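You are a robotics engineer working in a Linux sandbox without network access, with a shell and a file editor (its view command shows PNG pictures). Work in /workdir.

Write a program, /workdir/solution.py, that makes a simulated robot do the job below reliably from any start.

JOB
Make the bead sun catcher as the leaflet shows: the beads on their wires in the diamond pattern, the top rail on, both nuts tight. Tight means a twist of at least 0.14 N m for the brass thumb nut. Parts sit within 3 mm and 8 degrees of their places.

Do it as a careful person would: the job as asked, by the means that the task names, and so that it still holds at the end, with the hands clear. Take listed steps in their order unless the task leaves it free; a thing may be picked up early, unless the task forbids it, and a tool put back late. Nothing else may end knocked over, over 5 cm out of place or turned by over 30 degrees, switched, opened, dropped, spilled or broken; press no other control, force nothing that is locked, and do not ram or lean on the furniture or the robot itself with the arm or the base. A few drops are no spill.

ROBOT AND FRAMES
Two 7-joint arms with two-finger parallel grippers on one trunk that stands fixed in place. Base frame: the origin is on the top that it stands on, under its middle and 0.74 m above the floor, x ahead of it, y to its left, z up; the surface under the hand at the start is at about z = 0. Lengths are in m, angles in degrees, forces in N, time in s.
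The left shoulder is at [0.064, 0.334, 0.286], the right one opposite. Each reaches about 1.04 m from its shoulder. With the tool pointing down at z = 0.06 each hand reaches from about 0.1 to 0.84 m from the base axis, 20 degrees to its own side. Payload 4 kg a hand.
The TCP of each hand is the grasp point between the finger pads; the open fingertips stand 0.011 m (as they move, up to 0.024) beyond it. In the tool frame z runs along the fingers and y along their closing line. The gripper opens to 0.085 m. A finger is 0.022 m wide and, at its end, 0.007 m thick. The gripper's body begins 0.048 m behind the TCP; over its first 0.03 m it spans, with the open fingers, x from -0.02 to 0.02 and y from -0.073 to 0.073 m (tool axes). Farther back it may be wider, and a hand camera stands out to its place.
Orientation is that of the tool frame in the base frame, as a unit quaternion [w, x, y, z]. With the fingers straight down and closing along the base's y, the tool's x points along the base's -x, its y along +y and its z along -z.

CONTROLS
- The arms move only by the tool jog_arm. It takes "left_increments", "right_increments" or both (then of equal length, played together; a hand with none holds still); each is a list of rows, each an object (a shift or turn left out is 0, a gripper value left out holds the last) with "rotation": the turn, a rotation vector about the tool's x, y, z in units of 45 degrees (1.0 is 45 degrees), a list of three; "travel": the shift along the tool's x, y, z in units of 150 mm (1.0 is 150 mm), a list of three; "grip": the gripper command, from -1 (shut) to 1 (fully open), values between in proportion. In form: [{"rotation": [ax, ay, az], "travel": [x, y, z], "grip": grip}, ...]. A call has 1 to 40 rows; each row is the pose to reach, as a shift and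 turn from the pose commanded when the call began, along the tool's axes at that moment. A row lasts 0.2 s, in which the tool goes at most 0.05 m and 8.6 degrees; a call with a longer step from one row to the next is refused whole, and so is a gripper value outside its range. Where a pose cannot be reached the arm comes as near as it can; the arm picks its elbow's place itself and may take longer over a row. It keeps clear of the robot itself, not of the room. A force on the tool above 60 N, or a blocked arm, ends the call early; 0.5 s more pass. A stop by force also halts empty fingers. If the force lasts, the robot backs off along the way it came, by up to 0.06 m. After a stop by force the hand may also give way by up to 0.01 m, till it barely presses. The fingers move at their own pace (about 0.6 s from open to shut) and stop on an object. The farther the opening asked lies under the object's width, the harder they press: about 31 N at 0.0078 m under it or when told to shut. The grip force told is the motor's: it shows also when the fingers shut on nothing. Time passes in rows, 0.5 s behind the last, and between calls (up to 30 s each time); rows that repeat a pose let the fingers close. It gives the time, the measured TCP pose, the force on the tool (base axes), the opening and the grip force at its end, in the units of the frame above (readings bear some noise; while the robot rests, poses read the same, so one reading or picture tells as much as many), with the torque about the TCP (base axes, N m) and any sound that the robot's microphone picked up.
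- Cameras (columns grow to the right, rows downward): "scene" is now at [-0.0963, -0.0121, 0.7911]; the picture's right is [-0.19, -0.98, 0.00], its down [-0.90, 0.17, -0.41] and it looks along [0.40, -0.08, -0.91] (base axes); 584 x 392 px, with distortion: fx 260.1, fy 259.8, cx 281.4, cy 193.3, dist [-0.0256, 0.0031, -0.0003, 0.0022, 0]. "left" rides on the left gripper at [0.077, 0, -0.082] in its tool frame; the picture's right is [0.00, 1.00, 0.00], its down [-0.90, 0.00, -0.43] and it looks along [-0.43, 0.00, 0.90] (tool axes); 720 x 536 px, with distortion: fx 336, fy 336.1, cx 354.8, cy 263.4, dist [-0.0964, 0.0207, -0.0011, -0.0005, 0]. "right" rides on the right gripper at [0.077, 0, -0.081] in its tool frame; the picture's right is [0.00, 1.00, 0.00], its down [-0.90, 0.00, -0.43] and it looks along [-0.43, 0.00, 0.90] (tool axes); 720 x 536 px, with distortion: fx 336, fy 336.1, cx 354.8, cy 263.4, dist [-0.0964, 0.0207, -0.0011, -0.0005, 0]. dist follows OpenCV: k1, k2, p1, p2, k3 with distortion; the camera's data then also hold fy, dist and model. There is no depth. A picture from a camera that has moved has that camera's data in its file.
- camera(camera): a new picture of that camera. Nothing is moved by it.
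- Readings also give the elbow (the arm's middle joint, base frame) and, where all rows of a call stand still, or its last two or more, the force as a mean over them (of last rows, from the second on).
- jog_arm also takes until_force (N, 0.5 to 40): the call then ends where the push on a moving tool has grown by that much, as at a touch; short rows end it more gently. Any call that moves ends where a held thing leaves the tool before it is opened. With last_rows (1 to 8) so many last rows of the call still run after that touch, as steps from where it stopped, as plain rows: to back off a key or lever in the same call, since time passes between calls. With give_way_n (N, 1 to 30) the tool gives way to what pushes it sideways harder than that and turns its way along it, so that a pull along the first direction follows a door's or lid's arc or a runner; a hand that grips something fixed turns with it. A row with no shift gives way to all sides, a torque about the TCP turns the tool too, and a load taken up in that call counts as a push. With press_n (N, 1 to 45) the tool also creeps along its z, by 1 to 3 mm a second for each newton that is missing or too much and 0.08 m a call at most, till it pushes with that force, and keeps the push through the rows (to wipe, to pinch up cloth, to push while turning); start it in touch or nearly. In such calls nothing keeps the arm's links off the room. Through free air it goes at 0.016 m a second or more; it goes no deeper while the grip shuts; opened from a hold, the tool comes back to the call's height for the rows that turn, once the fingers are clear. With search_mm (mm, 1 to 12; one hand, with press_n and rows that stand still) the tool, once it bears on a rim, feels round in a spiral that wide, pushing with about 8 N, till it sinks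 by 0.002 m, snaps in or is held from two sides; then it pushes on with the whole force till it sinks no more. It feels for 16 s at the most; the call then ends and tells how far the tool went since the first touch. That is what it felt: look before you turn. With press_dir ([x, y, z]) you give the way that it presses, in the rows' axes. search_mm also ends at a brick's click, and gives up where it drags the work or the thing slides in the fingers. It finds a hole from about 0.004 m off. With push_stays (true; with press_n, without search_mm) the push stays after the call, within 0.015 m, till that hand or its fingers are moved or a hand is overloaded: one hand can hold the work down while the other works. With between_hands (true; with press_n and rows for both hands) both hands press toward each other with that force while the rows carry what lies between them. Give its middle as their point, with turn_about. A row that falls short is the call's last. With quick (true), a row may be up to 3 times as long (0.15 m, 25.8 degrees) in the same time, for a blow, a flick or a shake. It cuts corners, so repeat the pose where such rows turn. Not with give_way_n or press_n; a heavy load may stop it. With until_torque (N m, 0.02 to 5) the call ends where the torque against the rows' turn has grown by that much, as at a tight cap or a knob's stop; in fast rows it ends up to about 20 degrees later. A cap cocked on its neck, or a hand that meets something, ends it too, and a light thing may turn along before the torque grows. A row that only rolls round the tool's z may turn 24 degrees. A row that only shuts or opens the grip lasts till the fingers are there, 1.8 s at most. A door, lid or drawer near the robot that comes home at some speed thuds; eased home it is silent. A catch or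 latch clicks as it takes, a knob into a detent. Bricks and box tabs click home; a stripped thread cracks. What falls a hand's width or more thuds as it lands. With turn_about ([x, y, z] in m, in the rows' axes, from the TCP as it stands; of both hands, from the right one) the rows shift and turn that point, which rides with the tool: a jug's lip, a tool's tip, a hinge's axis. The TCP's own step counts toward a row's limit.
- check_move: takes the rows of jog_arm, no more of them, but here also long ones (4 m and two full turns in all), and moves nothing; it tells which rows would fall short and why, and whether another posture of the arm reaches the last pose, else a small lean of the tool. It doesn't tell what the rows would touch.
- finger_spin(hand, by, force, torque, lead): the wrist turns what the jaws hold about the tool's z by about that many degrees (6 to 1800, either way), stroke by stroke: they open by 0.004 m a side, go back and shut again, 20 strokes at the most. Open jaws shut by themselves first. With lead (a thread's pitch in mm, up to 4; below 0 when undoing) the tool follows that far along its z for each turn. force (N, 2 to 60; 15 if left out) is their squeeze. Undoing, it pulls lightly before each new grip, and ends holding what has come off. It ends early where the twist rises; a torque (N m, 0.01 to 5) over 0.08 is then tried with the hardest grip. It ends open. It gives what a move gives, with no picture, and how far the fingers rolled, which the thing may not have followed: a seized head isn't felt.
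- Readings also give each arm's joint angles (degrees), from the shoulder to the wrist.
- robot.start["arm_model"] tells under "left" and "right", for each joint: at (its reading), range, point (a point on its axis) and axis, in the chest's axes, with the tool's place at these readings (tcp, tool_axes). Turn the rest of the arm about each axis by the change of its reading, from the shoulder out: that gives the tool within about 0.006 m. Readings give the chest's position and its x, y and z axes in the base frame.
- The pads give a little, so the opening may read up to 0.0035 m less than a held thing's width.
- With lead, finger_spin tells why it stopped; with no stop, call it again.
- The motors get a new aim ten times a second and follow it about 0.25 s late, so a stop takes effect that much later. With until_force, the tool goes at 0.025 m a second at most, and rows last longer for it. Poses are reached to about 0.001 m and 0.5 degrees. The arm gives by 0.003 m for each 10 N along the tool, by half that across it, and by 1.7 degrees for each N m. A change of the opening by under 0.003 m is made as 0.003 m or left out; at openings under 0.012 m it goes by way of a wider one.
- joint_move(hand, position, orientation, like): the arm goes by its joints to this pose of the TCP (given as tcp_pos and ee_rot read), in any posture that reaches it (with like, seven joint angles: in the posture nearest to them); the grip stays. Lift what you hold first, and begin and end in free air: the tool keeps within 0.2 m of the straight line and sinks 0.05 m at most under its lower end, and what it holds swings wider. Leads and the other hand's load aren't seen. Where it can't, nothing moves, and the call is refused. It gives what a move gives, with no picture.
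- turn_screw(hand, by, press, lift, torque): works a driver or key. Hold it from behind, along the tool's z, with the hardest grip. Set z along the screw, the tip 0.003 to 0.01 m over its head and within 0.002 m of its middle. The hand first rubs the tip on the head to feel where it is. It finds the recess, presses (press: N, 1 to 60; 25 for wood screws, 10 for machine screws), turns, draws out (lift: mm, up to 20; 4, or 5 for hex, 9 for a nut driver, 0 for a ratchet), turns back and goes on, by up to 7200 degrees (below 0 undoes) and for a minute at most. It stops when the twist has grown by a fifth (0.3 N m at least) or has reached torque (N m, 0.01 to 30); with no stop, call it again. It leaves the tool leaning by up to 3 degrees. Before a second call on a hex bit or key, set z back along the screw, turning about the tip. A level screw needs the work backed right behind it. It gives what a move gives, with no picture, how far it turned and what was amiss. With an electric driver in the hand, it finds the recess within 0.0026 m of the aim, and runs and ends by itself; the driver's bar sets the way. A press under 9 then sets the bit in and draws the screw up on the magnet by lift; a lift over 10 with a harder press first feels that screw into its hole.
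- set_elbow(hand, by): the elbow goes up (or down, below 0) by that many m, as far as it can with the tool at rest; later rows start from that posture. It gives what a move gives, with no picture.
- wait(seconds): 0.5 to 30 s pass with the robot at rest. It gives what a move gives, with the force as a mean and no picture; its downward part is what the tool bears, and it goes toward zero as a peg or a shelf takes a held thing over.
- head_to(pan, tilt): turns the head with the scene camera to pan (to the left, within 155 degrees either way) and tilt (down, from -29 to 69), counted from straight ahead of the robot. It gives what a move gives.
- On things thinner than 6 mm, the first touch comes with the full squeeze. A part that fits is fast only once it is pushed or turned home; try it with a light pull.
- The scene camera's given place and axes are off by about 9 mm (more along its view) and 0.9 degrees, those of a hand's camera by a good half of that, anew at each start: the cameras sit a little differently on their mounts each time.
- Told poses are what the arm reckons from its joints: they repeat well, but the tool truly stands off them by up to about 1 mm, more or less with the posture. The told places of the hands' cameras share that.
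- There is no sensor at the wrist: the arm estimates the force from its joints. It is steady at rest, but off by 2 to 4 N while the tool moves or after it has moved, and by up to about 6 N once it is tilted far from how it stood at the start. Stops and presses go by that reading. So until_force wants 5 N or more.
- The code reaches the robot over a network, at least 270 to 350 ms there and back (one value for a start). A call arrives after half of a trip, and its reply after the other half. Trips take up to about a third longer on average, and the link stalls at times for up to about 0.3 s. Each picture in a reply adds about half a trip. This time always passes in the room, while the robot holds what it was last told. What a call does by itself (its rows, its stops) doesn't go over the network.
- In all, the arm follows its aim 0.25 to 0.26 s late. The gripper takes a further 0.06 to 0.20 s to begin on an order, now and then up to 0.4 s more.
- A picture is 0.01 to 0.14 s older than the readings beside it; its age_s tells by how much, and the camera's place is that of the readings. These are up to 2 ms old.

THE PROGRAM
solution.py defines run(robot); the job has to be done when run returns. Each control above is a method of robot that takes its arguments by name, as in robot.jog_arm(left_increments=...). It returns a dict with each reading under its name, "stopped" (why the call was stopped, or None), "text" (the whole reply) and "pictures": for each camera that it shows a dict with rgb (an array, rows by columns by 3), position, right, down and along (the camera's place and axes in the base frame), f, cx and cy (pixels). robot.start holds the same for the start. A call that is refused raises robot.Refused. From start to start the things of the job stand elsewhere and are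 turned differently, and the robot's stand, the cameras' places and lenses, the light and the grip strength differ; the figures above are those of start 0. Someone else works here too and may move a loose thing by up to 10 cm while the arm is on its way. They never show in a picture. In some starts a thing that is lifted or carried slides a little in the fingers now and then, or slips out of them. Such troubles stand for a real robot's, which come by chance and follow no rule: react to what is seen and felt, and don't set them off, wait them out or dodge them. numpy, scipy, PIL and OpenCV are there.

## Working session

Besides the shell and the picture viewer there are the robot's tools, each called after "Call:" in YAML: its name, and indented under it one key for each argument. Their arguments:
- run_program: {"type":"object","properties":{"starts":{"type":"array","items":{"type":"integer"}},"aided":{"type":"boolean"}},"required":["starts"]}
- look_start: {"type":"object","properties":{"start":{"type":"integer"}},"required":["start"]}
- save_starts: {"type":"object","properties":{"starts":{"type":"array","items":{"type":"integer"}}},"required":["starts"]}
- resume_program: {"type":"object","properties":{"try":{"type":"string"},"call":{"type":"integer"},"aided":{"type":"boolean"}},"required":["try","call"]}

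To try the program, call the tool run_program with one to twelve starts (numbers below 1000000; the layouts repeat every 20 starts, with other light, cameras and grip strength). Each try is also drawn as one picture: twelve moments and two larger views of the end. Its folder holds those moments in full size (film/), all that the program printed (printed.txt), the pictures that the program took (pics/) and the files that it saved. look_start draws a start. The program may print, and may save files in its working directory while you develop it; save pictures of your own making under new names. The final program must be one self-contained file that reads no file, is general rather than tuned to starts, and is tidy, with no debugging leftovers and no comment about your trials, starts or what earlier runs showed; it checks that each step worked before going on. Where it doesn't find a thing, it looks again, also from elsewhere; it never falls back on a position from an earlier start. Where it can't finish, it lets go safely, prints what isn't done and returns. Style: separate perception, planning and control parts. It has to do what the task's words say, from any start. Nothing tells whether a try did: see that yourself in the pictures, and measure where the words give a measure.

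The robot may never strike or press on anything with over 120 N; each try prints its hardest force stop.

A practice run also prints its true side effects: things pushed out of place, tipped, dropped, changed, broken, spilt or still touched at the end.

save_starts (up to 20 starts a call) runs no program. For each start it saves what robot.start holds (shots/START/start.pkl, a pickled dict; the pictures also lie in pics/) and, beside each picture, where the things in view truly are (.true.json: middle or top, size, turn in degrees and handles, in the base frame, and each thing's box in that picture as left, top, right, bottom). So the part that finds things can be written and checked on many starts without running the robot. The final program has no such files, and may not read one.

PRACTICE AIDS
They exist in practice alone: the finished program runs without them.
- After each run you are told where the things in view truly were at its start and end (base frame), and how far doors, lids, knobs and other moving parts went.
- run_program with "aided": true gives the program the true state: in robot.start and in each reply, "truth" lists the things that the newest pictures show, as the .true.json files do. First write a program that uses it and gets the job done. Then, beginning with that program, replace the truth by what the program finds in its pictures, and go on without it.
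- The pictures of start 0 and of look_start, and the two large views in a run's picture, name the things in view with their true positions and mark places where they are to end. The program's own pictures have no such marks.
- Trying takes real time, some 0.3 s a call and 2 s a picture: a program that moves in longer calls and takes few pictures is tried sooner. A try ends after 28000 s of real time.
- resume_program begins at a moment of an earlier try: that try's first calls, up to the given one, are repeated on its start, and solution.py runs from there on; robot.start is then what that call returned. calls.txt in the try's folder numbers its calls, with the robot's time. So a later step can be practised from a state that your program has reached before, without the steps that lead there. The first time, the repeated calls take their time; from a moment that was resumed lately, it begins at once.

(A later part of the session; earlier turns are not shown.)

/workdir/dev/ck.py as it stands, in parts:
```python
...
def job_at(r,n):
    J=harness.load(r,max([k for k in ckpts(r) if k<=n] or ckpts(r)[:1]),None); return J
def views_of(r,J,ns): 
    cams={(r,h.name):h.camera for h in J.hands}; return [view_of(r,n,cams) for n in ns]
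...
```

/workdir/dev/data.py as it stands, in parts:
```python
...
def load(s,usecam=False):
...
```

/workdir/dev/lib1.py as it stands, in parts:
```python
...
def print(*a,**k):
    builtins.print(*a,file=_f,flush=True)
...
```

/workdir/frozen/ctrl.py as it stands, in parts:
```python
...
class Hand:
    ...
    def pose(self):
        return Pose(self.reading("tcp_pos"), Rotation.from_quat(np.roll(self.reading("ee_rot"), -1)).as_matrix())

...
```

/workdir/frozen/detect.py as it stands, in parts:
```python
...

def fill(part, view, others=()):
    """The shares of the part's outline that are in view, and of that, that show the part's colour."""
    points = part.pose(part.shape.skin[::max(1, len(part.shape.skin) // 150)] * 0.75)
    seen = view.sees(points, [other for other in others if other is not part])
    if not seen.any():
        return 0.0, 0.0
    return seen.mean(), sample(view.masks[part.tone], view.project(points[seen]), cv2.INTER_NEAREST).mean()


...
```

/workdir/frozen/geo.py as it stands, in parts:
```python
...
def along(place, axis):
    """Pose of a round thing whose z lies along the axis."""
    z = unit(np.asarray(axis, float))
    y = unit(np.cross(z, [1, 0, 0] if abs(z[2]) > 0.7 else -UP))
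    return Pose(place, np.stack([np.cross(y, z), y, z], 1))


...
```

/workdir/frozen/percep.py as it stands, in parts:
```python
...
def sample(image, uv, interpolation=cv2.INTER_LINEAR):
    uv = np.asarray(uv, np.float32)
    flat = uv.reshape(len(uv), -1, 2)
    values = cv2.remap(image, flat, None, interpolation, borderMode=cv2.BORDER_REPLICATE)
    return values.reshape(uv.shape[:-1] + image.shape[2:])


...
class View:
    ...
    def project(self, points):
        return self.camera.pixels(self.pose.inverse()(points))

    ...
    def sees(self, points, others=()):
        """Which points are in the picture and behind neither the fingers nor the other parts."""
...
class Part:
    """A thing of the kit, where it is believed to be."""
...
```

```bash
cd /workdir && cat dev/plan.py
```

```text
from world import *  # dev

# ======================================================================================
# Planning
# ======================================================================================

DOWNWARD = np.diag([1.0, -1.0, -1.0])
HOVER, STRIDE = 0.065, 0.044
TALLEST = MAT_TOP + BASE_HEIGHT + POST_LENGTH + 0.01
WIDTHS = {BEAD: 0.024, SPACER: 0.022, NUT: 0.022, RAIL: 0.028}
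# how far a part has to be down its pin before it is let go
THREADED_DEPTH = {BEAD: 0.018, SPACER: 0.03, RAIL: 0.02, NUT: 0.006}
PIN_HOVER, LET_GO, SHUT = 0.015, 0.008, 0.0
TILTS = (0, 10, -10, 20, -20, 30, -30, 37, -37, 45, 53, 60, 66)
# where on the pad a part may be pinched: across it, in from its tip, and what that costs
PAD_SPOTS = ((0, 0.007, 0), (0, 0.0045, 0.3), (0.003, 0.0045, 0.5), (-0.003, 0.0045, 0.5),
             (0.0065, 0.0035, 1.2), (-0.0065, 0.0035, 1.2))
# the room left beside the fingers, how much wider than the part they open, and what that costs
FITS = ((0.005, 0.014, 0), (0.0025, 0.009, 0.8), (0.001, 0.005, 2.0))


def attitude(yaw, tilt=0.0, roll=0.0):
    """Tool axes: the camera's side points to yaw and is raised by tilt; roll lifts one finger."""
    return turn(UP, yaw) @ DOWNWARD @ turn([roll, tilt, 0])


def attitude_angles(R):
    lean = np.cross(-UP, R[:, 2])
    lean *= angle_between(-UP, R[:, 2]) / max(np.linalg.norm(lean), 1e-9)
    upright = turn(-lean) @ R
    roll, tilt, _ = lean @ upright
    return np.array([heading(upright[:, 0]), tilt, roll])


def hover_over(tool, distance=HOVER):
    return tool.shifted(distance * unit(UP - tool.axis))


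def alike(one, other):
    return np.linalg.norm(one.p - other.p) < 0.015 and np.trace(one.R.T @ other.R) > 1 + 2 * np.cos(np.radians(16))


def glide(start, end, spin=None, stride=STRIDE, count=0):
    """Poses from the start to the end, a row apart; spin is the change of yaw, by default the short way."""
    angles = attitude_angles(start.R)
    change = attitude_angles(end.R) - angles
    change[0] = wrap(change[0]) if spin is None else spin
    count = max(count, 1 + int(max(np.linalg.norm(end.p - start.p) / stride, np.linalg.norm(change) / 7.6)))
    return [Pose(start.p + share * (end.p - start.p), attitude(*(angles + share * change)))
            for share in np.arange(1, count + 1) / count]


def routes(arm, start, goal, terrain, points):
    """Paths that take the points over all that stands on the table: up, across and down. The likeliest come first."""
    spin = arm.spin(start, goal)
    middle = np.r_[0.33, np.clip((start.p[1] + goal.p[1]) / 2, -0.2, 0.2), 0]
    for spin, stops in itertools.product((spin, spin - 360 * np.sign(spin)), ((start.p, goal.p), (middle, middle))):
        def across(height, stride):
            corners = [Pose([*p[:2], height], R) for p, R in zip((start.p, *stops, goal.p), (start.R, start.R, goal.R, goal.R))]
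            legs = [glide(a, b, turning, stride) for a, b, turning in zip(corners, corners[1:], (0, spin, 0))]
            return corners[:1] + [pose for leg in legs for pose in leg]

        swept = np.vstack([pose(points) for pose in across(0, 0.012)])
        height = max(0.012 - terrain.headroom(swept, 0.012), TALLEST - swept[:, 2].min(), start.p[2], goal.p[2])
        if height < 0.36 and abs(spin) < 340:
            path = across(height, STRIDE)
            yield glide(start, path[0]) + path[1:] + glide(path[-1], goal)


class Arm:
    """Kinematics of one arm: a ball shoulder, an elbow and a ball wrist."""

    def __init__(self, model, chest):
        self.at, self.limits = np.array(model["at"]), np.array(model["range"])
        self.points, self.axes = np.array(model["point"]) + chest, np.array(model["axis"])
        self.tool_at = Pose(np.array(model["tcp"]) + chest, np.array(model["tool_axes"]).T)
        self.shoulder, self.foot = self.points[1], self.points[0]
        self.side = np.sign(self.shoulder[1])
        self.lengths = np.linalg.norm(np.diff([*self.points[1::2], self.tool_at.p], axis=0), axis=1)
        R, signs = np.eye(3), []
        for axis, angle in zip(self.axes, self.at):
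            signs.append(np.round((R.T @ axis)[1:].sum()))
            R = turn(axis, angle) @ R
        self.signs, self.tool_in_wrist = np.array(signs), R.T @ self.tool_at.R
        self.swivels = self.side * np.radians([12, 25, 40, 55, -12])
        self.staging = Pose([0.42, 0.22 * self.side, 0.3], attitude(-90 * self.side))
        self.parking = Pose([0.34, 0.46 * self.side, 0.26], attitude(-45 * self.side))

    def spin(self, start, goal):
        """The change of yaw between two poses that doesn't turn the camera's side past the shoulder."""
        bearings = [heading(self.shoulder - pose.p + self.lengths[2] * pose.axis) for pose in (start, goal)]
        yaws = [(attitude_angles(pose.R)[0] - bearing) % 360 for pose, bearing in zip((start, goal), bearings)]
        return yaws[1] - yaws[0] + wrap(bearings[1] - bearings[0])

    def tool(self, joints):
        pose = Pose()
        for point, axis, change in zip(self.points, self.axes, joints - self.at):
            R = turn(axis, change)
            pose = pose @ Pose(point - R @ point, R)
        return pose @ self.tool_at

    def eased(self, joints):
        """The tool's axes once the wrist's joints have come away from their ends."""
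        wrist = np.clip(joints[4:], self.limits[4:, 0] + 25, self.limits[4:, 1] - 25)
        return self.tool(np.r_[joints[:4], wrist]).R

    def joints(self, tools):
        """Joint angles for each pose and each elbow swivel; None if the wrist can't get to all of them."""
        upper, lower, hand = self.lengths
        p, R = np.array([tool.p for tool in tools])[:, None], np.array([tool.R for tool in tools])[:, None]
        to_wrist = p - hand * R[..., 2] - self.shoulder
        span, way = np.linalg.norm(to_wrist, axis=2, keepdims=True), unit(to_wrist)
        out = (upper ** 2 - lower ** 2 + span ** 2) / (2 * span)
        if np.abs(out).max() >= upper:
            return None
        above = unit(UP - way[..., 2:] * way)
        bend = np.cos(self.swivels)[:, None] * above + np.sin(self.swivels)[:, None] * cross(above, way)
        elbow = out * way + np.sqrt(upper ** 2 - out ** 2) * bend
        first, second = unit(elbow), unit(to_wrist - elbow)
        hinge = unit(cross(first, second))
        upper_R, lower_R = (np.stack([cross(hinge, z), hinge, z], -1) for z in (first, second))
        wrist_R = lower_R.swapaxes(2, 3) @ R @ self.tool_in_wrist.T
        return np.degrees(np.stack([*zyz(upper_R), np.arccos((first * second).sum(2)), *zyz(wrist_R)], -1)) * self.signs

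    def posture(self, tools):
        """(strain, joint angles at the first pose) of the easiest way to take all the poses; None if there is none."""
        rows = self.joints(tools)
        if rows is None:
            return None
        room = np.minimum(rows - self.limits[:, 0], self.limits[:, 1] - rows).min(0)
        room[np.ptp(rows, axis=0) > 100] = 0
        strain = (np.clip(1 - room / [25, 20, 25, 10, 25, 15, 40], 0, 1) ** 2).sum(1) + 0.1 * np.arange(len(room))
        strain += 0.5 * np.clip(1 - np.abs(rows[..., [1, 5]]).min(0) / 15, 0, 1).sum(1)
        strain[(room < [6, 6, 6, 2, 6, 5, 12]).any(1)] = np.inf
        best = strain.argmin()
        return (strain[best], rows[0, best]) if np.isfinite(strain[best]) else None


def zyz(R):
    return np.arctan2(R[..., 1, 2], R[..., 0, 2]), np.arccos(R[..., 2, 2].clip(-1, 1)), np.arctan2(R[..., 2, 1], -R[..., 2, 0])


@functools.cache
def hand_points(opening, travel=0.0):
    """Points on the hand in the tool frame."""
    fingers = [body.surface(0.003 if body.radius < 0.035 else 0.005) for body in finger_bodies(opening, travel)]
    rest = [body.surface(0.005 if body.radius < 0.1 else 0.012) for body in HAND_BODIES]
    return np.vstack(fingers + rest).astype(np.float32)


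class Terrain:
    """The height of everything on the table, for telling whether the hand is clear of it."""

    CELL, CORNER, SIZE = 0.001, np.array([-0.1, -0.75]), (900, 1500)

    def __init__(self, world, arms, but=None):
        self.heights = np.zeros(self.SIZE, np.float32)
        for part in [world.mat] + world.things(but):
            for body in part.shape.bodies:
                self.add(body, part.pose)
        for arm in arms:
            self.add(ARM_FOOT, Pose(arm.foot * [1, 1, 0]))
        for body in TRUNK_BODIES:
            self.add(body, Pose())
        for shift in itertools.product((0, self.CELL), repeat=2):
            cells = self.cells(world.clutter + shift)
            self.heights[cells] = np.maximum(self.heights[cells], 0.04)
        self.grown, self.spots = {}, {}

    def cells(self, points):
        return tuple(((points[:, k] - self.CORNER[k]) / self.CELL + 0.5).clip(0, self.SIZE[k] - 1).astype(int) for k in (0, 1))

    def add(self, body, pose):
        rows, columns = (slice(index.min(), index.max() + 1) for index in self.cells(pose(body.points)))
        xy = np.stack(np.mgrid[rows, columns], -1) * self.CELL + self.CORNER
        normals = body.planes[:, :3] @ pose.R.T
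        rise = np.where(np.abs(normals[:, 2]) < 1e-6, 1e-6, normals[:, 2])
        limits = (normals @ pose.p - body.planes[:, 3] - xy @ normals[:, :2].T) / rise
        top, bottom = limits[..., rise > 0].min(-1), limits[..., rise < 0].max(-1)
        self.heights[rows, columns] = np.maximum(self.heights[rows, columns], np.where(top >= bottom, top, 0))

    def headroom(self, points, margin):
        """The least height of the points over what lies within the margin beside them."""
        if margin not in self.grown:
            self.grown[margin] = cv2.dilate(self.heights, disc(round(margin / self.CELL)))
        return (points[:, 2] - self.grown[margin][self.cells(points)]).min()

    def clear(self, tools, points, margin):
        return all(self.headroom(tool(points), margin) > 0.0015 for tool in tools)

    def free_spots(self, arm):
        """Up to four places on the mat, within the arm's easy reach, with the most room around them."""
        if arm not in self.spots:
            flat = np.abs(self.heights - MAT_TOP) < 0.001
            room = cv2.distanceTransform(flat.astype(np.uint8), cv2.DIST_L2, 5)[::5, ::5] * self.CELL
            xy = np.stack(np.indices(room.shape), -1) * 5 * self.CELL + self.CORNER
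            room *= (np.linalg.norm(xy - arm.shoulder[:2], axis=2) > 0.26) & (arm.side * xy[..., 1] > -0.15)
            self.spots[arm] = []
            while len(self.spots[arm]) < 4 and room.max() > 0.028:
                spot = xy[np.unravel_index(room.argmax(), room.shape)]
                self.spots[arm].append(np.r_[spot, MAT_TOP])
                room[np.linalg.norm(xy - spot, axis=2) < 0.06] = 0
        return self.spots[arm]


class Move:
    """One part's trip: the hand, where it grips, and where it lets go (on a slot's pin, or on the mat)."""

    def __init__(self, hand, part, grasp, width, opening):
        self.hand, self.part, self.grasp, self.width, self.opening = hand, part, grasp, width, opening
        self.held = grasp.inverse() @ part.pose
        self.slot = self.release = None
        self.cost = 0.0

    def carried(self):
        """The part, where the hand is believed to hold it now."""
        return self.part.at(self.hand.pose @ self.held)


def grasps(part):
    """(cost, tool pose, width) of the ways to pinch a part."""
    width, pose = WIDTHS[part.shape], part.pose
    if part.shape is RAIL:
        upper = np.sign(pose.axis[2])
        places = [side * x for x in (0.0145, 0.0435, 0.06, 0.075, 0.09) for side in (1, -1)]
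        for way, x, tilt, shallow in itertools.product((1, -1), [0] + places, (0, 12, -12, 24, -24), (0, 0.0015, 0.003)):
            R = pose.R * [way, -way * upper, -upper] @ turn([0, tilt, 0])
            depth = 0.0035 - shallow - PAD_HALF_WIDTH * np.sin(np.radians(abs(tilt)))
            cost = abs(x) * 25 + abs(tilt) / 12 + 300 * shallow
            yield cost, Pose(pose([x, 0, 0]) - R[:, 2] * (fingertip(width) - depth), R), width
        return
    upright = abs(pose.axis[2]) > 0.97
    if part.shape is SPACER:
        places = [(0.02 * np.sign(pose.axis[2]), 0)] if upright else [(0.018, 0), (-0.018, 0), (0, 0.3)]
    elif part.shape is NUT:
        places = [(0.001, 0), (-0.001, 0.4)] if upright and pose.axis[2] < 0 else [(0.003, 0)]
    else:
        places = [(0.0, 0)]
    sides = [(yaw, width) for yaw in (range(0, 360, 10) if upright else heading(pose.axis) + np.array([0, 180]))]
    if part.shape is BEAD and not upright:
        sides += [(heading(pose.axis) + yaw, BEAD_HEIGHT + 0.003) for yaw in (90, 270)]
    for (z, extra), (yaw, width), tilt in itertools.product(places, sides, TILTS):
        R = attitude(yaw, tilt)
        for x, depth, cost in PAD_SPOTS:
            if not (x and abs(tilt) < 20 and upright):
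                yield extra + cost + (tilt / 60) ** 2, Pose(pose([0, 0, z]) - R @ [x, 0, fingertip(width) - depth], R), width


def top_in_hand(shape, held):
    """The direction, in the tool frame, that has to point up when the held part goes on."""
    if shape is NUT:
        return held.axis
    pinch = np.array([0, 0, fingertip(WIDTHS[shape])])
    if shape is SPACER and abs((pinch - held.p) @ held.axis) > 0.012:
        return held.axis * np.sign((pinch - held.p) @ held.axis)
    return -held.axis * np.sign(held.axis[2] + 1e-9)


def tilt_for(direction):
    """The tool's tilt at which a direction of the tool frame points up."""
    return np.degrees(np.arctan2(direction[0], -direction[2]))


def entry_pose(slot, base, held, R, gap):
    """The tool pose with the held part's lower end the gap above the tip of the slot's pin."""
    middle = base([slot.local.p[0], 0, slot.pin_length + slot.shape.points[:, 2].max() + gap])
    return Pose(middle - R @ held.p, R)


def squared_up(shape, R, held, base):
    """Tool axes near R with which the held part stands square to the base."""
    top = R @ top_in_hand(shape, held)
    if angle_between(top, UP) > {BEAD: 4, NUT: 4, SPACER: 0.8, RAIL: 0}[shape]:
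        R = turn(unit(np.cross(top, UP) + 1e-12), angle_between(top, UP)) @ R
    if shape is RAIL:
        R = turn(UP, wrap(2 * (heading(base.R[:, 0]) - heading(R @ held.R[:, 0]))) / 2) @ R
    return R


def least_ending_cost(shape, held):
    """What letting go of a part that is held so costs at the least."""
    top = top_in_hand(shape, held)
    return 1.5 * (tilt_for(top) / 45) ** 2 if fit_for_pin(shape, held) else 5 if abs(top[1]) < 0.3 and top[2] < 0 else 10


def fit_for_pin(shape, held):
    """Whether a part that is held so can go straight on its pin. A nut has to lie on the hand's axis."""
    top = top_in_hand(shape, held)
    if shape is NUT:
        return angle_between(top, -UP) < 7 and abs(held.p[0]) < 0.0025
    return abs(top[1]) < 0.3 and abs(tilt_for(top)) < 62


class Planner:
    """Chooses the hand, the grip and the way of letting go for the next part."""

    def __init__(self, world, hands):
        self.world, self.hands = world, hands
        self.failed = []

    def terrain(self, but=None):
        return Terrain(self.world, [hand.arm for hand in self.hands], but)

    def reach(self, hand, tool, hover):
        """(cost, joint angles) for coming down to a pose; None if the hand can't."""
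        if any(hand is other and alike(pose, tool) for other, pose in self.failed):
            return None
        posture = hand.arm.posture([tool, hover, hover.shifted(0.07 * UP)])
        return posture and (posture[0] + 8 * max(0, -hand.arm.side * tool.p[1] - 0.1), posture[1])

    def best_move(self, parts, slot):
        """The cheapest move that brings one of the parts to the slot, or nearer to being fit for it."""
        parts = [part for part in parts if beyond_mat(self.world.mat, part.pose.p) < 0.08] or parts
        best = None
        for part in sorted(parts, key=lambda part: (-round(abs(part.pose.axis[2])), -round(part.pose.axis[2]) * (part.shape is NUT))):
            best = self.move_for(part, slot, self.hands, best.cost if best else np.inf) or best
        return best

    def revised(self, move, slot):
        """The move fitted to a new measurement of its part; None if another grasp is now far better."""
        near = self.move_for(move.part, slot, [move.hand], near=move.grasp)
        if near and near.cost > 2 and move.part.close_looks < 3 and self.move_for(move.part, slot, self.hands, near.cost - 2):
            return None
        return near

    def move_for(self, part, slot, hands, limit=np.inf, near=None):
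        """The cheapest move of the part under the limit, if wanted with a grasp near a given one."""
        terrain, endings, best = self.terrain(but=part), {}, None
        options = [(cost + least_ending_cost(part.shape, grasp.inverse() @ part.pose), cost, grasp, width)
                   for cost, grasp, width in grasps(part) if not near or alike(near, grasp)]
        for least, cost, grasp, width in sorted(options, key=lambda option: option[0]):
            if least + 0.15 >= limit * 0.85:
                break
            postures = [(hand, self.reach(hand, grasp, hover_over(grasp))) for hand in hands]
            postures = [(hand, *posture) for hand, posture in postures if posture and least + posture[0] < limit]
            room = postures and self.room_for(terrain, grasp, width)
            for hand, strain, joints in postures if room else ():
                move = Move(hand, part, grasp, width, room[0])
                move.cost = cost + room[1] + strain + hand.effort(joints)
                if move.cost + least - cost >= limit:
                    continue
                key = hand.name, tuple(np.round(np.r_[move.held.p, top_in_hand(part.shape, move.held) / 20], 3))
                if key not in endings:
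                    endings[key] = self.endings(move, slot, terrain)
                for end_cost, end_joints, release, goal in endings[key]:
                    total = move.cost + end_cost + abs(end_joints[6] - joints[6]) / 250
                    if total < limit:
                        limit, best = total, (move, release, goal)
        if not best:
            return None
        move, move.release, move.slot = best
        move.cost = limit
        return move

    @staticmethod
    def room_for(terrain, grasp, width):
        """(opening, cost) of the roomiest way to bring the fingers to a grasp; None if there is none."""
        path = [hover_over(grasp, distance) for distance in (0, 0.01, 0.025, 0.045, HOVER)]
        found = None
        for margin, wider, cost in reversed(FITS):
            if not terrain.clear(path, hand_points(width + wider, wider), margin):
                break
            found = width + wider, cost
        return found

    def choose_ending(self, move, slot):
        """Plan anew how to let go of the part that the hand holds; False if there is no way."""
        options = self.endings(move, slot, self.terrain())
        if options:
            _, _, move.release, move.slot = min(options, key=lambda option: option[0] + move.hand.effort(option[1]))
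        return bool(options)

    def endings(self, move, slot, terrain):
        """(cost, joint angles, tool pose, slot or None) of the ways to let go of the part that the move holds."""
        options = self.on_pin(move, slot, terrain) if slot and fit_for_pin(slot.shape, move.held) else []
        return options or self.on_mat(move, terrain)

    def on_pin(self, move, slot, terrain):
        tilt, base, options = tilt_for(top_in_hand(slot.shape, move.held)), self.world.base.pose, []
        for yaw in (0, 180) if slot.shape is RAIL else range(0, 360, 15):
            R = attitude(heading(base.R[:, 0]) + yaw, tilt)
            lowest = self.lowest_release(move, slot, R, terrain)
            posture = lowest and self.reach(move.hand, lowest[0], entry_pose(slot, base, move.held, R, PIN_HOVER))
            if posture:
                options.append((lowest[1] + posture[0] + 1.5 * (tilt / 45) ** 2, posture[1], lowest[0], slot))
        return options

    def lowest_release(self, move, slot, R, terrain):
        """(tool pose, cost) of the lowest place on the pin to which a hand with the axes R can bring its part."""
        half, seat = slot.shape.points[:, 2].max(), slot.local.p[2]
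        highest = slot.pin_length + half - THREADED_DEPTH[slot.shape]
        lowest = highest if slot.shape is NUT else min(seat + 0.001, highest)
        top = Pose(self.world.base.pose([slot.local.p[0], 0, highest]) - R @ move.held.p, R)
        room = terrain.headroom(top(hand_points(move.width + LET_GO, LET_GO)), 0.003) - 0.0015
        sink = min(room, highest - lowest)
        return (top.shifted(-sink * UP), 20 * (highest - sink - lowest)) if room >= 0 else None

    def on_mat(self, move, terrain):
        """Ways to put the part on a free spot of the mat: upright if that can be done, else lying."""
        shape, held = move.part.shape, move.held
        top = top_in_hand(shape, held)
        slack = (0,) if shape in (SPACER, RAIL) else (0, 12, -12)
        ways = [(tilt_for(top) + off, 5 + abs(off) / 10) for off in slack]
        if shape is not RAIL:
            ways += [(wrap(tilt_for(top) + quarter + off), 10 + abs(off) / 10) for off in slack for quarter in (90, -90)]
        if abs(top[1]) >= 0.3:
            ways = [(0, 10)]
        points, options = hand_points(move.width + 0.012, 0.012), []
        for tilt, cost in ways:
            R = attitude(0, tilt)
            under = -((held(shape.points) @ R.T)[:, 2]).min()
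            drop = max(0.0005, 0.002 - under - (points @ R.T)[:, 2].min())
            if drop > 0.005:
                continue
            for spot, yaw in itertools.product(terrain.free_spots(move.hand.arm), range(0, 360, 30)):
                R = attitude(yaw, tilt)
                release = Pose(np.r_[(spot - R @ held.p)[:2], spot[2] + under + drop], R)
                roomy = terrain.headroom(release(held(shape.skin)), 0.012) > 0 and terrain.clear([release], points, 0.005)
                posture = roomy and self.reach(move.hand, release, release.shifted(HOVER * UP))
                if posture:
                    options.append((cost + 300 * drop + posture[0], posture[1], release, None))
            if options:
                break
        return options

    def best_drag(self, parts):
        """A move in which shut fingers press on one of the parts and drag it to where there is more room."""
        for part in parts:
            terrain, skin = self.terrain(but=part), part.pose(part.shape.skin)
            off_middle = np.linalg.norm((skin - part.pose.p)[:, :2], axis=1)
            top = np.r_[part.pose.p[:2], skin[off_middle < 0.009, 2].max()]
            for margin, distance, yaw in itertools.product((0.02, 0.012, 0.007), (0.025, 0.04, 0.06), range(0, 360, 20)):
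                shift = distance * level(yaw)
                passable = all(terrain.headroom(skin + share * shift, 0) > -0.003 for share in (0.25, 0.5, 0.75, 1))
                if passable and terrain.headroom(skin[off_middle < 0.04] + shift, margin) > -0.003:
                    move = self.press_on(part, top, shift, terrain)
                    if move:
                        return move
        return None

    def press_on(self, part, top, shift, terrain):
        for tilt in (0, 15, -15, 30):
            options = []
            for hand, yaw in itertools.product(self.hands, range(0, 360, 30)):
                R = attitude(yaw, tilt)
                press = Pose(top - R @ [-PAD_HALF_WIDTH * np.sign(tilt), 0, fingertip(SHUT)], R)
                path = [hover_over(press), hover_over(press, 0.03), press, press.shifted(shift / 2), press.shifted(shift)]
                posture = self.reach(hand, press, path[0])
                if posture and terrain.clear(path, hand_points(SHUT), 0.003):
                    move = Move(hand, part, press, 0, SHUT)
                    move.release, move.cost = path[-1], posture[0] + hand.effort(posture[1])
                    options.append(move)
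            if options:
                return min(options, key=lambda move: move.cost)
        return None

    def viewpoint(self, hand, point, R):
        """A tool pose with the axes R from which the hand's camera sees the point, clear of everything."""
        tool = Pose(point - 0.11 * R[:, 2], R)
        return tool.shifted(max(0, 0.012 - self.terrain().headroom(tool(hand_points(round(hand.opening, 3))), 0.012)) * UP)
```

```bash
cd /workdir && cat /tmp/c.py; cat dev/ck.py; cat dev/harness.py dev/devlog.py; ls runs | tail -12; ls data | head -50
```

```text
import sys,inspect; sys.path.insert(0,'/workdir/dev')
from ck import *
import t_plan, re
src=inspect.getsource(detect.discover).replace("sharp = part.score > (0.48 if len(views) == 1 else 0.36 if part.shape is SPACER else 0.42)","sharp = part.score > 0.25").replace("known + found)[0] > 1:","known + found)[0] > 0.6:").replace("found.append(rested(part, views, known + found))","a=agreement(part, views, known + found); found.append(rested(part, views, known + found)); found[-1].a=a")
exec(src,detect.__dict__)
def report(tag,views,w,ref):
    known=w.fixed()+[p for p in ref if p.shape is RAIL]; t=time.time()
    F=detect.discover(views,w.mat,known); T=[];X=[]
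    for p in F: (T if any(np.linalg.norm(p.pose.p-q.pose.p)<0.012 and p.tone==q.tone for q in ref) else X).append(p)
    d=lambda p:'%s %.2f/%.1f/%.1f'%(p.name.replace(' bead',''),p.score,*p.a)
    miss=[q.name for q in ref if q.shape is not RAIL and not any(np.linalg.norm(p.pose.p-q.pose.p)<0.012 and p.tone==q.tone for p in F)]
    print(tag,'%.0fs'%(time.time()-t),'LOW',[d(p) for p in sorted(T,key=lambda p:p.score+0.2*min(p.a[0],2))[:2]],'FALSE',[d(p)+'(%.2f %.2f)'%tuple(p.pose.p[:2]) for p in X],'MISS',miss,flush=True)
if sys.argv[1]=='a':
  for s in range(0,20):
    w=t_plan.world(s); cams,views,truth=t_plan.cal(s); report(s,views,w,w.loose)
else:
  for r in sorted(glob.glob('/workdir/runs/01[56]*')):
    r=os.path.basename(r); first=job_at(r,0).world.loose
    for k,ns in enumerate(tours(r)):
        if r=='015_start3' and k==3: continue
        J=job_at(r,ns[-1]); report(r+':%d'%k,views_of(r,J,ns),J.world,J.world.loose)
# offline access to a dev run: checkpoints, views
import sys; sys.path.insert(0,'/workdir/dev')
from phase import *
import job, harness, glob, os, detect
def ckpts(r): return sorted(int(os.path.basename(f)[:-4]) for f in glob.glob(f'/workdir/runs/{r}/ckpt/*.pkl'))
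def job_at(r,n):
    J=harness.load(r,max([k for k in ckpts(r) if k<=n] or ckpts(r)[:1]),None); return J
def views_of(r,J,ns): 
    cams={(r,h.name):h.camera for h in J.hands}; return [view_of(r,n,cams) for n in ns]
def tours(r):
    out=[];cur=[]
    for l in open(f'/workdir/runs/{r}/log.txt'):
        w=l.split()
        if len(w)>2 and w[2]=='camera': cur.append(int(w[1][1:]))
        elif len(w)>2 and w[2]=='joint_move': cur=[]
        elif len(w)>1 and w[1] in('world','survey'): out.append(cur[-12:]); cur=[]
    return out
# dev only: checkpoints for resume_program
import pickle, os, sys, glob
import model, devlog
SH={s.name:s for s in(model.BEAD,model.SPACER,model.NUT,model.RAIL,model.BASE,model.MAT,model.LEAFLET)}
class P(pickle.Pickler):
    def persistent_id(s,o):
        if isinstance(o,model.Shape): return ('shape',o.name)
        if type(o).__name__=='Link': return ('link',)
def dump(job):
    if 'runs' not in os.getcwd(): return
    os.makedirs('ckpt',exist_ok=True)
    with open(f'ckpt/{devlog.ncall[0]}.pkl','wb') as f: P(f).dump(job)
def load(run,n,link):
    class U(pickle.Unpickler):
        def persistent_load(s,p): return SH[p[1]] if p[0]=='shape' else link
    d=sorted(glob.glob(f'/workdir/runs/{run}*'))[-1]; devlog.ncall[0]=n
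    if link is not None: devlog.last.update({k:v for k,v in link.readings.items() if k not in('pictures','truth')})
    return U(open(f'{d}/ckpt/{n}.pkl','rb')).load()
import numpy as np, os, time, pickle
_f=None; clock=[0.0]; ncall=[0]; t0=time.time(); last={}
def fmt(a):
    if isinstance(a,np.ndarray): return '['+' '.join(fmt(x) for x in a)+']' if a.ndim else fmt(float(a))
    if isinstance(a,(tuple,list)): return '('+' '.join(fmt(x) for x in a)+')'
    if isinstance(a,(float,np.floating)): return ('%.4f'%a if abs(a)<1 else '%.1f'%a)
    return str(a)
def note(*a):
    global _f
    if _f is None: _f=open('log.txt','a') if 'runs' in os.getcwd() else open('/tmp/devlog.txt','w')
    print('%.0f'%clock[0],*[fmt(x) for x in a],file=_f,flush=True)
def call(control,args,reply):
    ncall[0]+=1
    if 'clock' in reply: clock[0]=reply['clock']
    if control=='camera':
        note(f'  #{ncall[0]} camera',args['camera'],'rt %.0f'%(time.time()-t0)); 
        p=reply['pictures'][args['camera']]
        if 'runs' in os.getcwd():
            import cv2
            os.makedirs('shots',exist_ok=True)
            pickle.dump(dict(cam=args['camera'],tag=ncall[0],pic={k:v for k,v in p.items() if k!='rgb'},jpg=cv2.imencode('.png',p['rgb'])[1],read=dict(last),truth=reply.get('truth')),open(f'shots/{ncall[0]}.pkl','wb'))
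        return
    extra=[l for l in reply['text'].split('\n') if not l.startswith(('clock','left_','right_','chest','head')) and 'joints allow' not in l and l.strip()]
    if control=='check_move':
        if 'every row' not in reply['text']: note(f'  #{ncall[0]} check',reply['text'][:330].replace('\n',' '))
        return
    last.update({k:v for k,v in reply.items() if k not in('pictures','truth')})
    hs=[h for h in('left','right') if h+'_increments' in args or args.get('hand')==h] or ['left','right']
    for h in hs:
        o={k:v for k,v in args.items() if not k.endswith('increments') and k not in('hand','like','orientation','position')}
        note(f'  #{ncall[0]}',control,h[0],len(args.get(h+'_increments',[])),o or '',np.array(reply[h+'_tcp_pos']),'J',[int(j) for j in reply[h+'_joint angles']],'F',[round(f) for f in reply[h+'_wrist_force']],'op',reply[h+'_opening'],round(float(reply[h+'_gripper_force'])),reply['stopped'] or '',' | '.join(extra)[:500])
011_start14
012_start14
013_start14
014_start14
015_start0
015_start3
015_start4
015_start7
016_start21
016_start22
016_start26
016_start28
big0.pkl
big1.pkl
big10.pkl
big11.pkl
big12.pkl
big13.pkl
big14.pkl
big15.pkl
big16.pkl
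big17.pkl
big18.pkl
big19.pkl
big2.pkl
big3.pkl
big4.pkl
big5.pkl
big6.pkl
big7.pkl
big8.pkl
big9.pkl
c15.pkl
c3.pkl
c6.pkl
c7.pkl
cal0.pkl
cal1.pkl
cal10.pkl
cal11.pkl
cal12.pkl
cal13.pkl
cal14.pkl
cal15.pkl
cal16.pkl
cal17.pkl
cal18.pkl
cal19.pkl
cal2.pkl
cal3.pkl
cal4.pkl
cal5.pkl
cal6.pkl
cal7.pkl
cal8.pkl
cal9.pkl
found0.pkl
found1.pkl
found10.pkl
found11.pkl
found12.pkl
found13.pkl
```

```bash
cd /workdir && rm -rf bak && mkdir bak && cp dev/*.py bak/ && python - <<'E'
import re
s=open('dev/detect.py').read()
s=s.replace('''def fill(part, view, others=()):
    """The shares of the part's outline that are in view, and of that, that show the part's colour."""
    points = part.pose(part.shape.skin[::max(1, len(part.shape.skin) // 150)] * 0.75)
    seen = view.sees(points, [other for other in others if other is not part])
    if not seen.any():
        return 0.0, 0.0
    return seen.mean(), sample(view.masks[part.tone], view.project(points[seen]), cv2.INTER_NEAREST).mean()
''','''def showing(part, view, others):
    """The share of the part that is in view, and pixels spread over that share."""
    points = part.pose(part.shape.skin[::max(1, len(part.shape.skin) // 150)] * 0.75)
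    seen = view.sees(points, [other for other in others if other is not part])
    return seen.mean(), view.project(points[seen])


def fill(part, view, others=()):
    """The shares of the part's outline that are in view, and of that, that show the part's colour."""
    shown, uv = showing(part, view, others)
    return shown, sample(view.masks[part.tone], uv, cv2.INTER_NEAREST).mean() if shown else 0.0


def vividness(part, view, others):
    """The typical chroma of the pixels that show the part's colour; 0 if there are few."""
    shown, uv = showing(part, view, others)
    own = uv[sample(view.masks[part.tone], uv, cv2.INTER_NEAREST) > 0] if shown else uv
    return np.median(np.linalg.norm(sample(view.tint, own), axis=1)) if len(own) > 15 else 0.0
''')
open('dev/detect.py','w').write(s)
E
cat > /tmp/viv.py <<'E'
import sys; sys.path.insert(0,'/workdir/dev')
from ck import *
import re
for r in sorted(glob.glob('/workdir/runs/01[56]*')):
    r=os.path.basename(r); n=None; out=[]
    for l in open(f'/workdir/runs/{r}/log.txt'):
        w=l.split()
        if len(w)>2 and w[2]=='camera': n=int(w[1][1:])
        if len(w)>2 and w[1]=='sharpen' and ('nut' in l or 'yellow' in l):
            vs=[np.array(x.split(),float) for x in re.findall(r'\[([^\]]*)\]',l)]
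            name=re.search(r'\] (\w+)',l).group(1)
            J=job_at(r,n); v=views_of(r,J,[n])[0]
            p=Part(NUT if name=='nut' else BEAD,'gold' if name=='nut' else 'yellow',along(vs[1],vs[2]))
            out.append('%s %.2f (z %.1f)'%(name,detect.vividness(p,v,[]),vs[2][2]))
    print(r,out)
E
python /tmp/viv.py
```

```text
015_start0 ['0 1.21 (z 1.0)', '0 0.85 (z 1.0)', '0 0.75 (z 1.0)']
015_start3 ['0 1.09 (z 1.0)', '0 0.77 (z 1.0)', '0 0.81 (z -1.0)', '0 0.73 (z -1.0)', '0 0.99 (z 0.2)', '0 0.98 (z -0.0)', '0 0.71 (z 1.0)', '0 0.83 (z 1.0)', '0 0.78 (z 1.0)', '0 0.88 (z 1.0)']
015_start4 ['0 1.28 (z 1.0)', '0 0.92 (z 1.0)', '0 0.80 (z 1.0)']
015_start7 ['0 1.12 (z 1.0)', '0 0.96 (z 1.0)', '0 0.77 (z 1.0)', '0 0.87 (z 1.0)', '0 0.86 (z 1.0)', '0 0.79 (z 1.0)']
016_start21 ['yellow 1.71 (z 1.0)', 'nut 0.80 (z 1.0)', 'nut 0.91 (z 0.0)', 'nut 1.01 (z 0.4)', 'nut 0.87 (z 1.0)', 'nut 0.88 (z 0.6)', 'nut 0.64 (z 1.0)', 'nut 0.93 (z 1.0)']
016_start22 ['nut 0.78 (z 1.0)', 'nut 1.21 (z 1.0)', 'nut 0.96 (z 1.0)', 'yellow 1.20 (z 1.0)', 'yellow 1.08 (z 1.0)', 'nut 0.89 (z 1.0)', 'nut 0.75 (z 1.0)']
016_start26 ['yellow 0.88 (z 1.0)', 'nut 0.96 (z 1.0)', 'nut 0.95 (z 0.5)', 'nut 0.93 (z 1.0)', 'nut 0.67 (z 1.0)']
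016_start28 ['yellow 1.19 (z 1.0)', 'nut 0.92 (z 1.0)', 'nut 0.96 (z -0.1)', 'nut 0.84 (z 1.0)', 'nut 0.97 (z 1.0)']
```

```bash
cd /workdir && cat dev/data.py dev/shots.py; cat > /tmp/viv2.py <<'E'
import sys; sys.path.insert(0,'/workdir/dev')
from ck import *
import re, pickle
tiles=[]
for r in sorted(glob.glob('/workdir/runs/01[56]*')):
    r=os.path.basename(r); n=None; row=[]
    for l in open(f'/workdir/runs/{r}/log.txt'):
        w=l.split()
        if len(w)>2 and w[2]=='camera': n=int(w[1][1:])
        if len(w)>2 and w[1]=='sharpen' and ('nut' in l or 'yellow' in l or (r.startswith('015') and 'bead' not in l and False)):
            vs=[np.array(x.split(),float) for x in re.findall(r'\[([^\]]*)\]',l)]
            name=re.search(r'\] (\w+)',l).group(1)
            J=job_at(r,n); v=views_of(r,J,[n])[0]
            sh=pickle.load(open(f'/workdir/runs/{r}/shots/{n}.pkl','rb')); im=cv2.imdecode(sh['jpg'],1)[...,::-1]
            u,vv=v.project(vs[1]).astype(int); t=cv2.getRectSubPix(np.ascontiguousarray(im),(90,90),(float(u),float(vv))); t=cv2.resize(t,(150,150),interpolation=cv2.INTER_CUBIC)
            cv2.putText(t,f'{r[-2:]} {n} {name}',(2,12),0,0.4,(0,0,255),1); row.append(t)
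    row=row[:9]+[np.zeros((150,150,3),np.uint8)]*(9-len(row)); tiles.append(np.hstack(row))
cv2.imwrite('/workdir/v/gold.png',np.vstack(tiles))
E
python /tmp/viv2.py
```

```text
import pickle,sys,time
sys.path.insert(0,'/workdir/dev'); sys.path.insert(0,'/workdir')
from percep import *
from lib0 import q2R
from mont import mont
np.set_printoptions(suppress=True,linewidth=200,precision=4)
def load(s,usecam=False):
    L=pickle.load(open(f'/workdir/data/s{s}.pkl','rb')) if isinstance(s,int) else pickle.load(open(s,'rb'))
    cams={};views=[];truth=[]
    for l in L:
        if l['cam']=='scene': continue
        h=l['cam'];p=l['pic'];S=l['read']
        if h not in cams: cams[h]=Camera(p)
        tool=Pose(S[h+'_tcp_pos'],q2R(S[h+'_ee_rot']))
        if usecam: tool=Pose(p['position'],Rotation.from_matrix(np.stack([p['right'],p['down'],p['along']],1)).as_matrix())@CAMERA_MOUNT.inverse()
        v=View(cams[h],p['rgb'],tool,S[h+'_opening']); v.rgb=p['rgb']; v.hand=h; v.tag=l['tag']; views.append(v)
        for t in l['truth'] or []:
            if not any(t['name']==u['name'] and np.linalg.norm(np.subtract(t['centre'],u['centre']))<0.005 for u in truth): truth.append(t)
    return cams,views,truth
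COL={'red':(0,0,255),'orange':(0,128,255),'gold':(0,255,255),'green':(0,255,0),'blue':(255,0,0),'wood':(140,180,220),'brown':(128,0,128),'white':(255,255,255)}
def maskpic(v):
    o=(v.rgb[...,::-1]*0.35).astype(np.uint8)
    for k in('wood','brown','white','gold','orange','red','green','blue'): o[v.masks[k]>0]=COL[k]
    f=v.clear_of(())>0; o[~f]=(v.rgb[...,::-1][~f]*0.7+40)
    return o
def draw(v,parts,scale=1,others=()):
    o=cv2.resize(v.rgb[...,::-1].copy(),None,fx=scale,fy=scale,interpolation=cv2.INTER_CUBIC)
    for p in parts:
        pts,n,k=contour(p,v,[q for q in others if q is not p])
        for (u,w),kk in zip((v.project(pts)+0.5)*scale-0.5,k): cv2.circle(o,(int(round(u)),int(round(w))),0 if scale<3 else 1,[(0,255,0),(255,255,0),(255,0,255)][kk],-1)
    return o
def crop(v,parts,at,r=40,scale=4,others=()):
    u,w=v.project(np.asarray(at)).round().astype(int); o=draw(v,parts,scale,others); R=r*scale
    o=cv2.copyMakeBorder(o,R,R,R,R,cv2.BORDER_CONSTANT); u=int(np.clip(u,0,719))*scale; w=int(np.clip(w,0,535))*scale
    return o[w:w+2*R,u:u+2*R]
import pickle,sys,glob,os,cv2,numpy as np
sys.path.insert(0,'/workdir'); sys.path.insert(0,'/workdir/dev')
from mont import mont
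def rundir(r): return r if '/' in r else sorted(glob.glob(f'/workdir/runs/{r}*'))[-1]
def shot(r,n):
    d=pickle.load(open(f'{rundir(r)}/shots/{n}.pkl','rb')); d['pic']['rgb']=cv2.imdecode(d['jpg'],1); return d
if __name__=='__main__':
    r,out,cols,scale=sys.argv[1],sys.argv[2],int(sys.argv[3]),float(sys.argv[4]); box=eval(sys.argv[5]) if sys.argv[5]!='-' else (0,0,720,536)
    ims=[]
    for n in sys.argv[6:]:
        i=shot(r,n)['pic']['rgb'][box[1]:box[3],box[0]:box[2],::-1]; i=cv2.resize(i,None,fx=scale,fy=scale,interpolation=cv2.INTER_CUBIC if scale>1 else cv2.INTER_AREA)
        cv2.putText(i,n,(3,14),0,0.5,(0,255,255),1); ims.append(i)
    while len(ims)%cols: ims.append(ims[0]*0)
    cv2.imwrite(f'/workdir/v/{out}.png',np.vstack([np.hstack(ims[k:k+cols]) for k in range(0,len(ims),cols)]))
```

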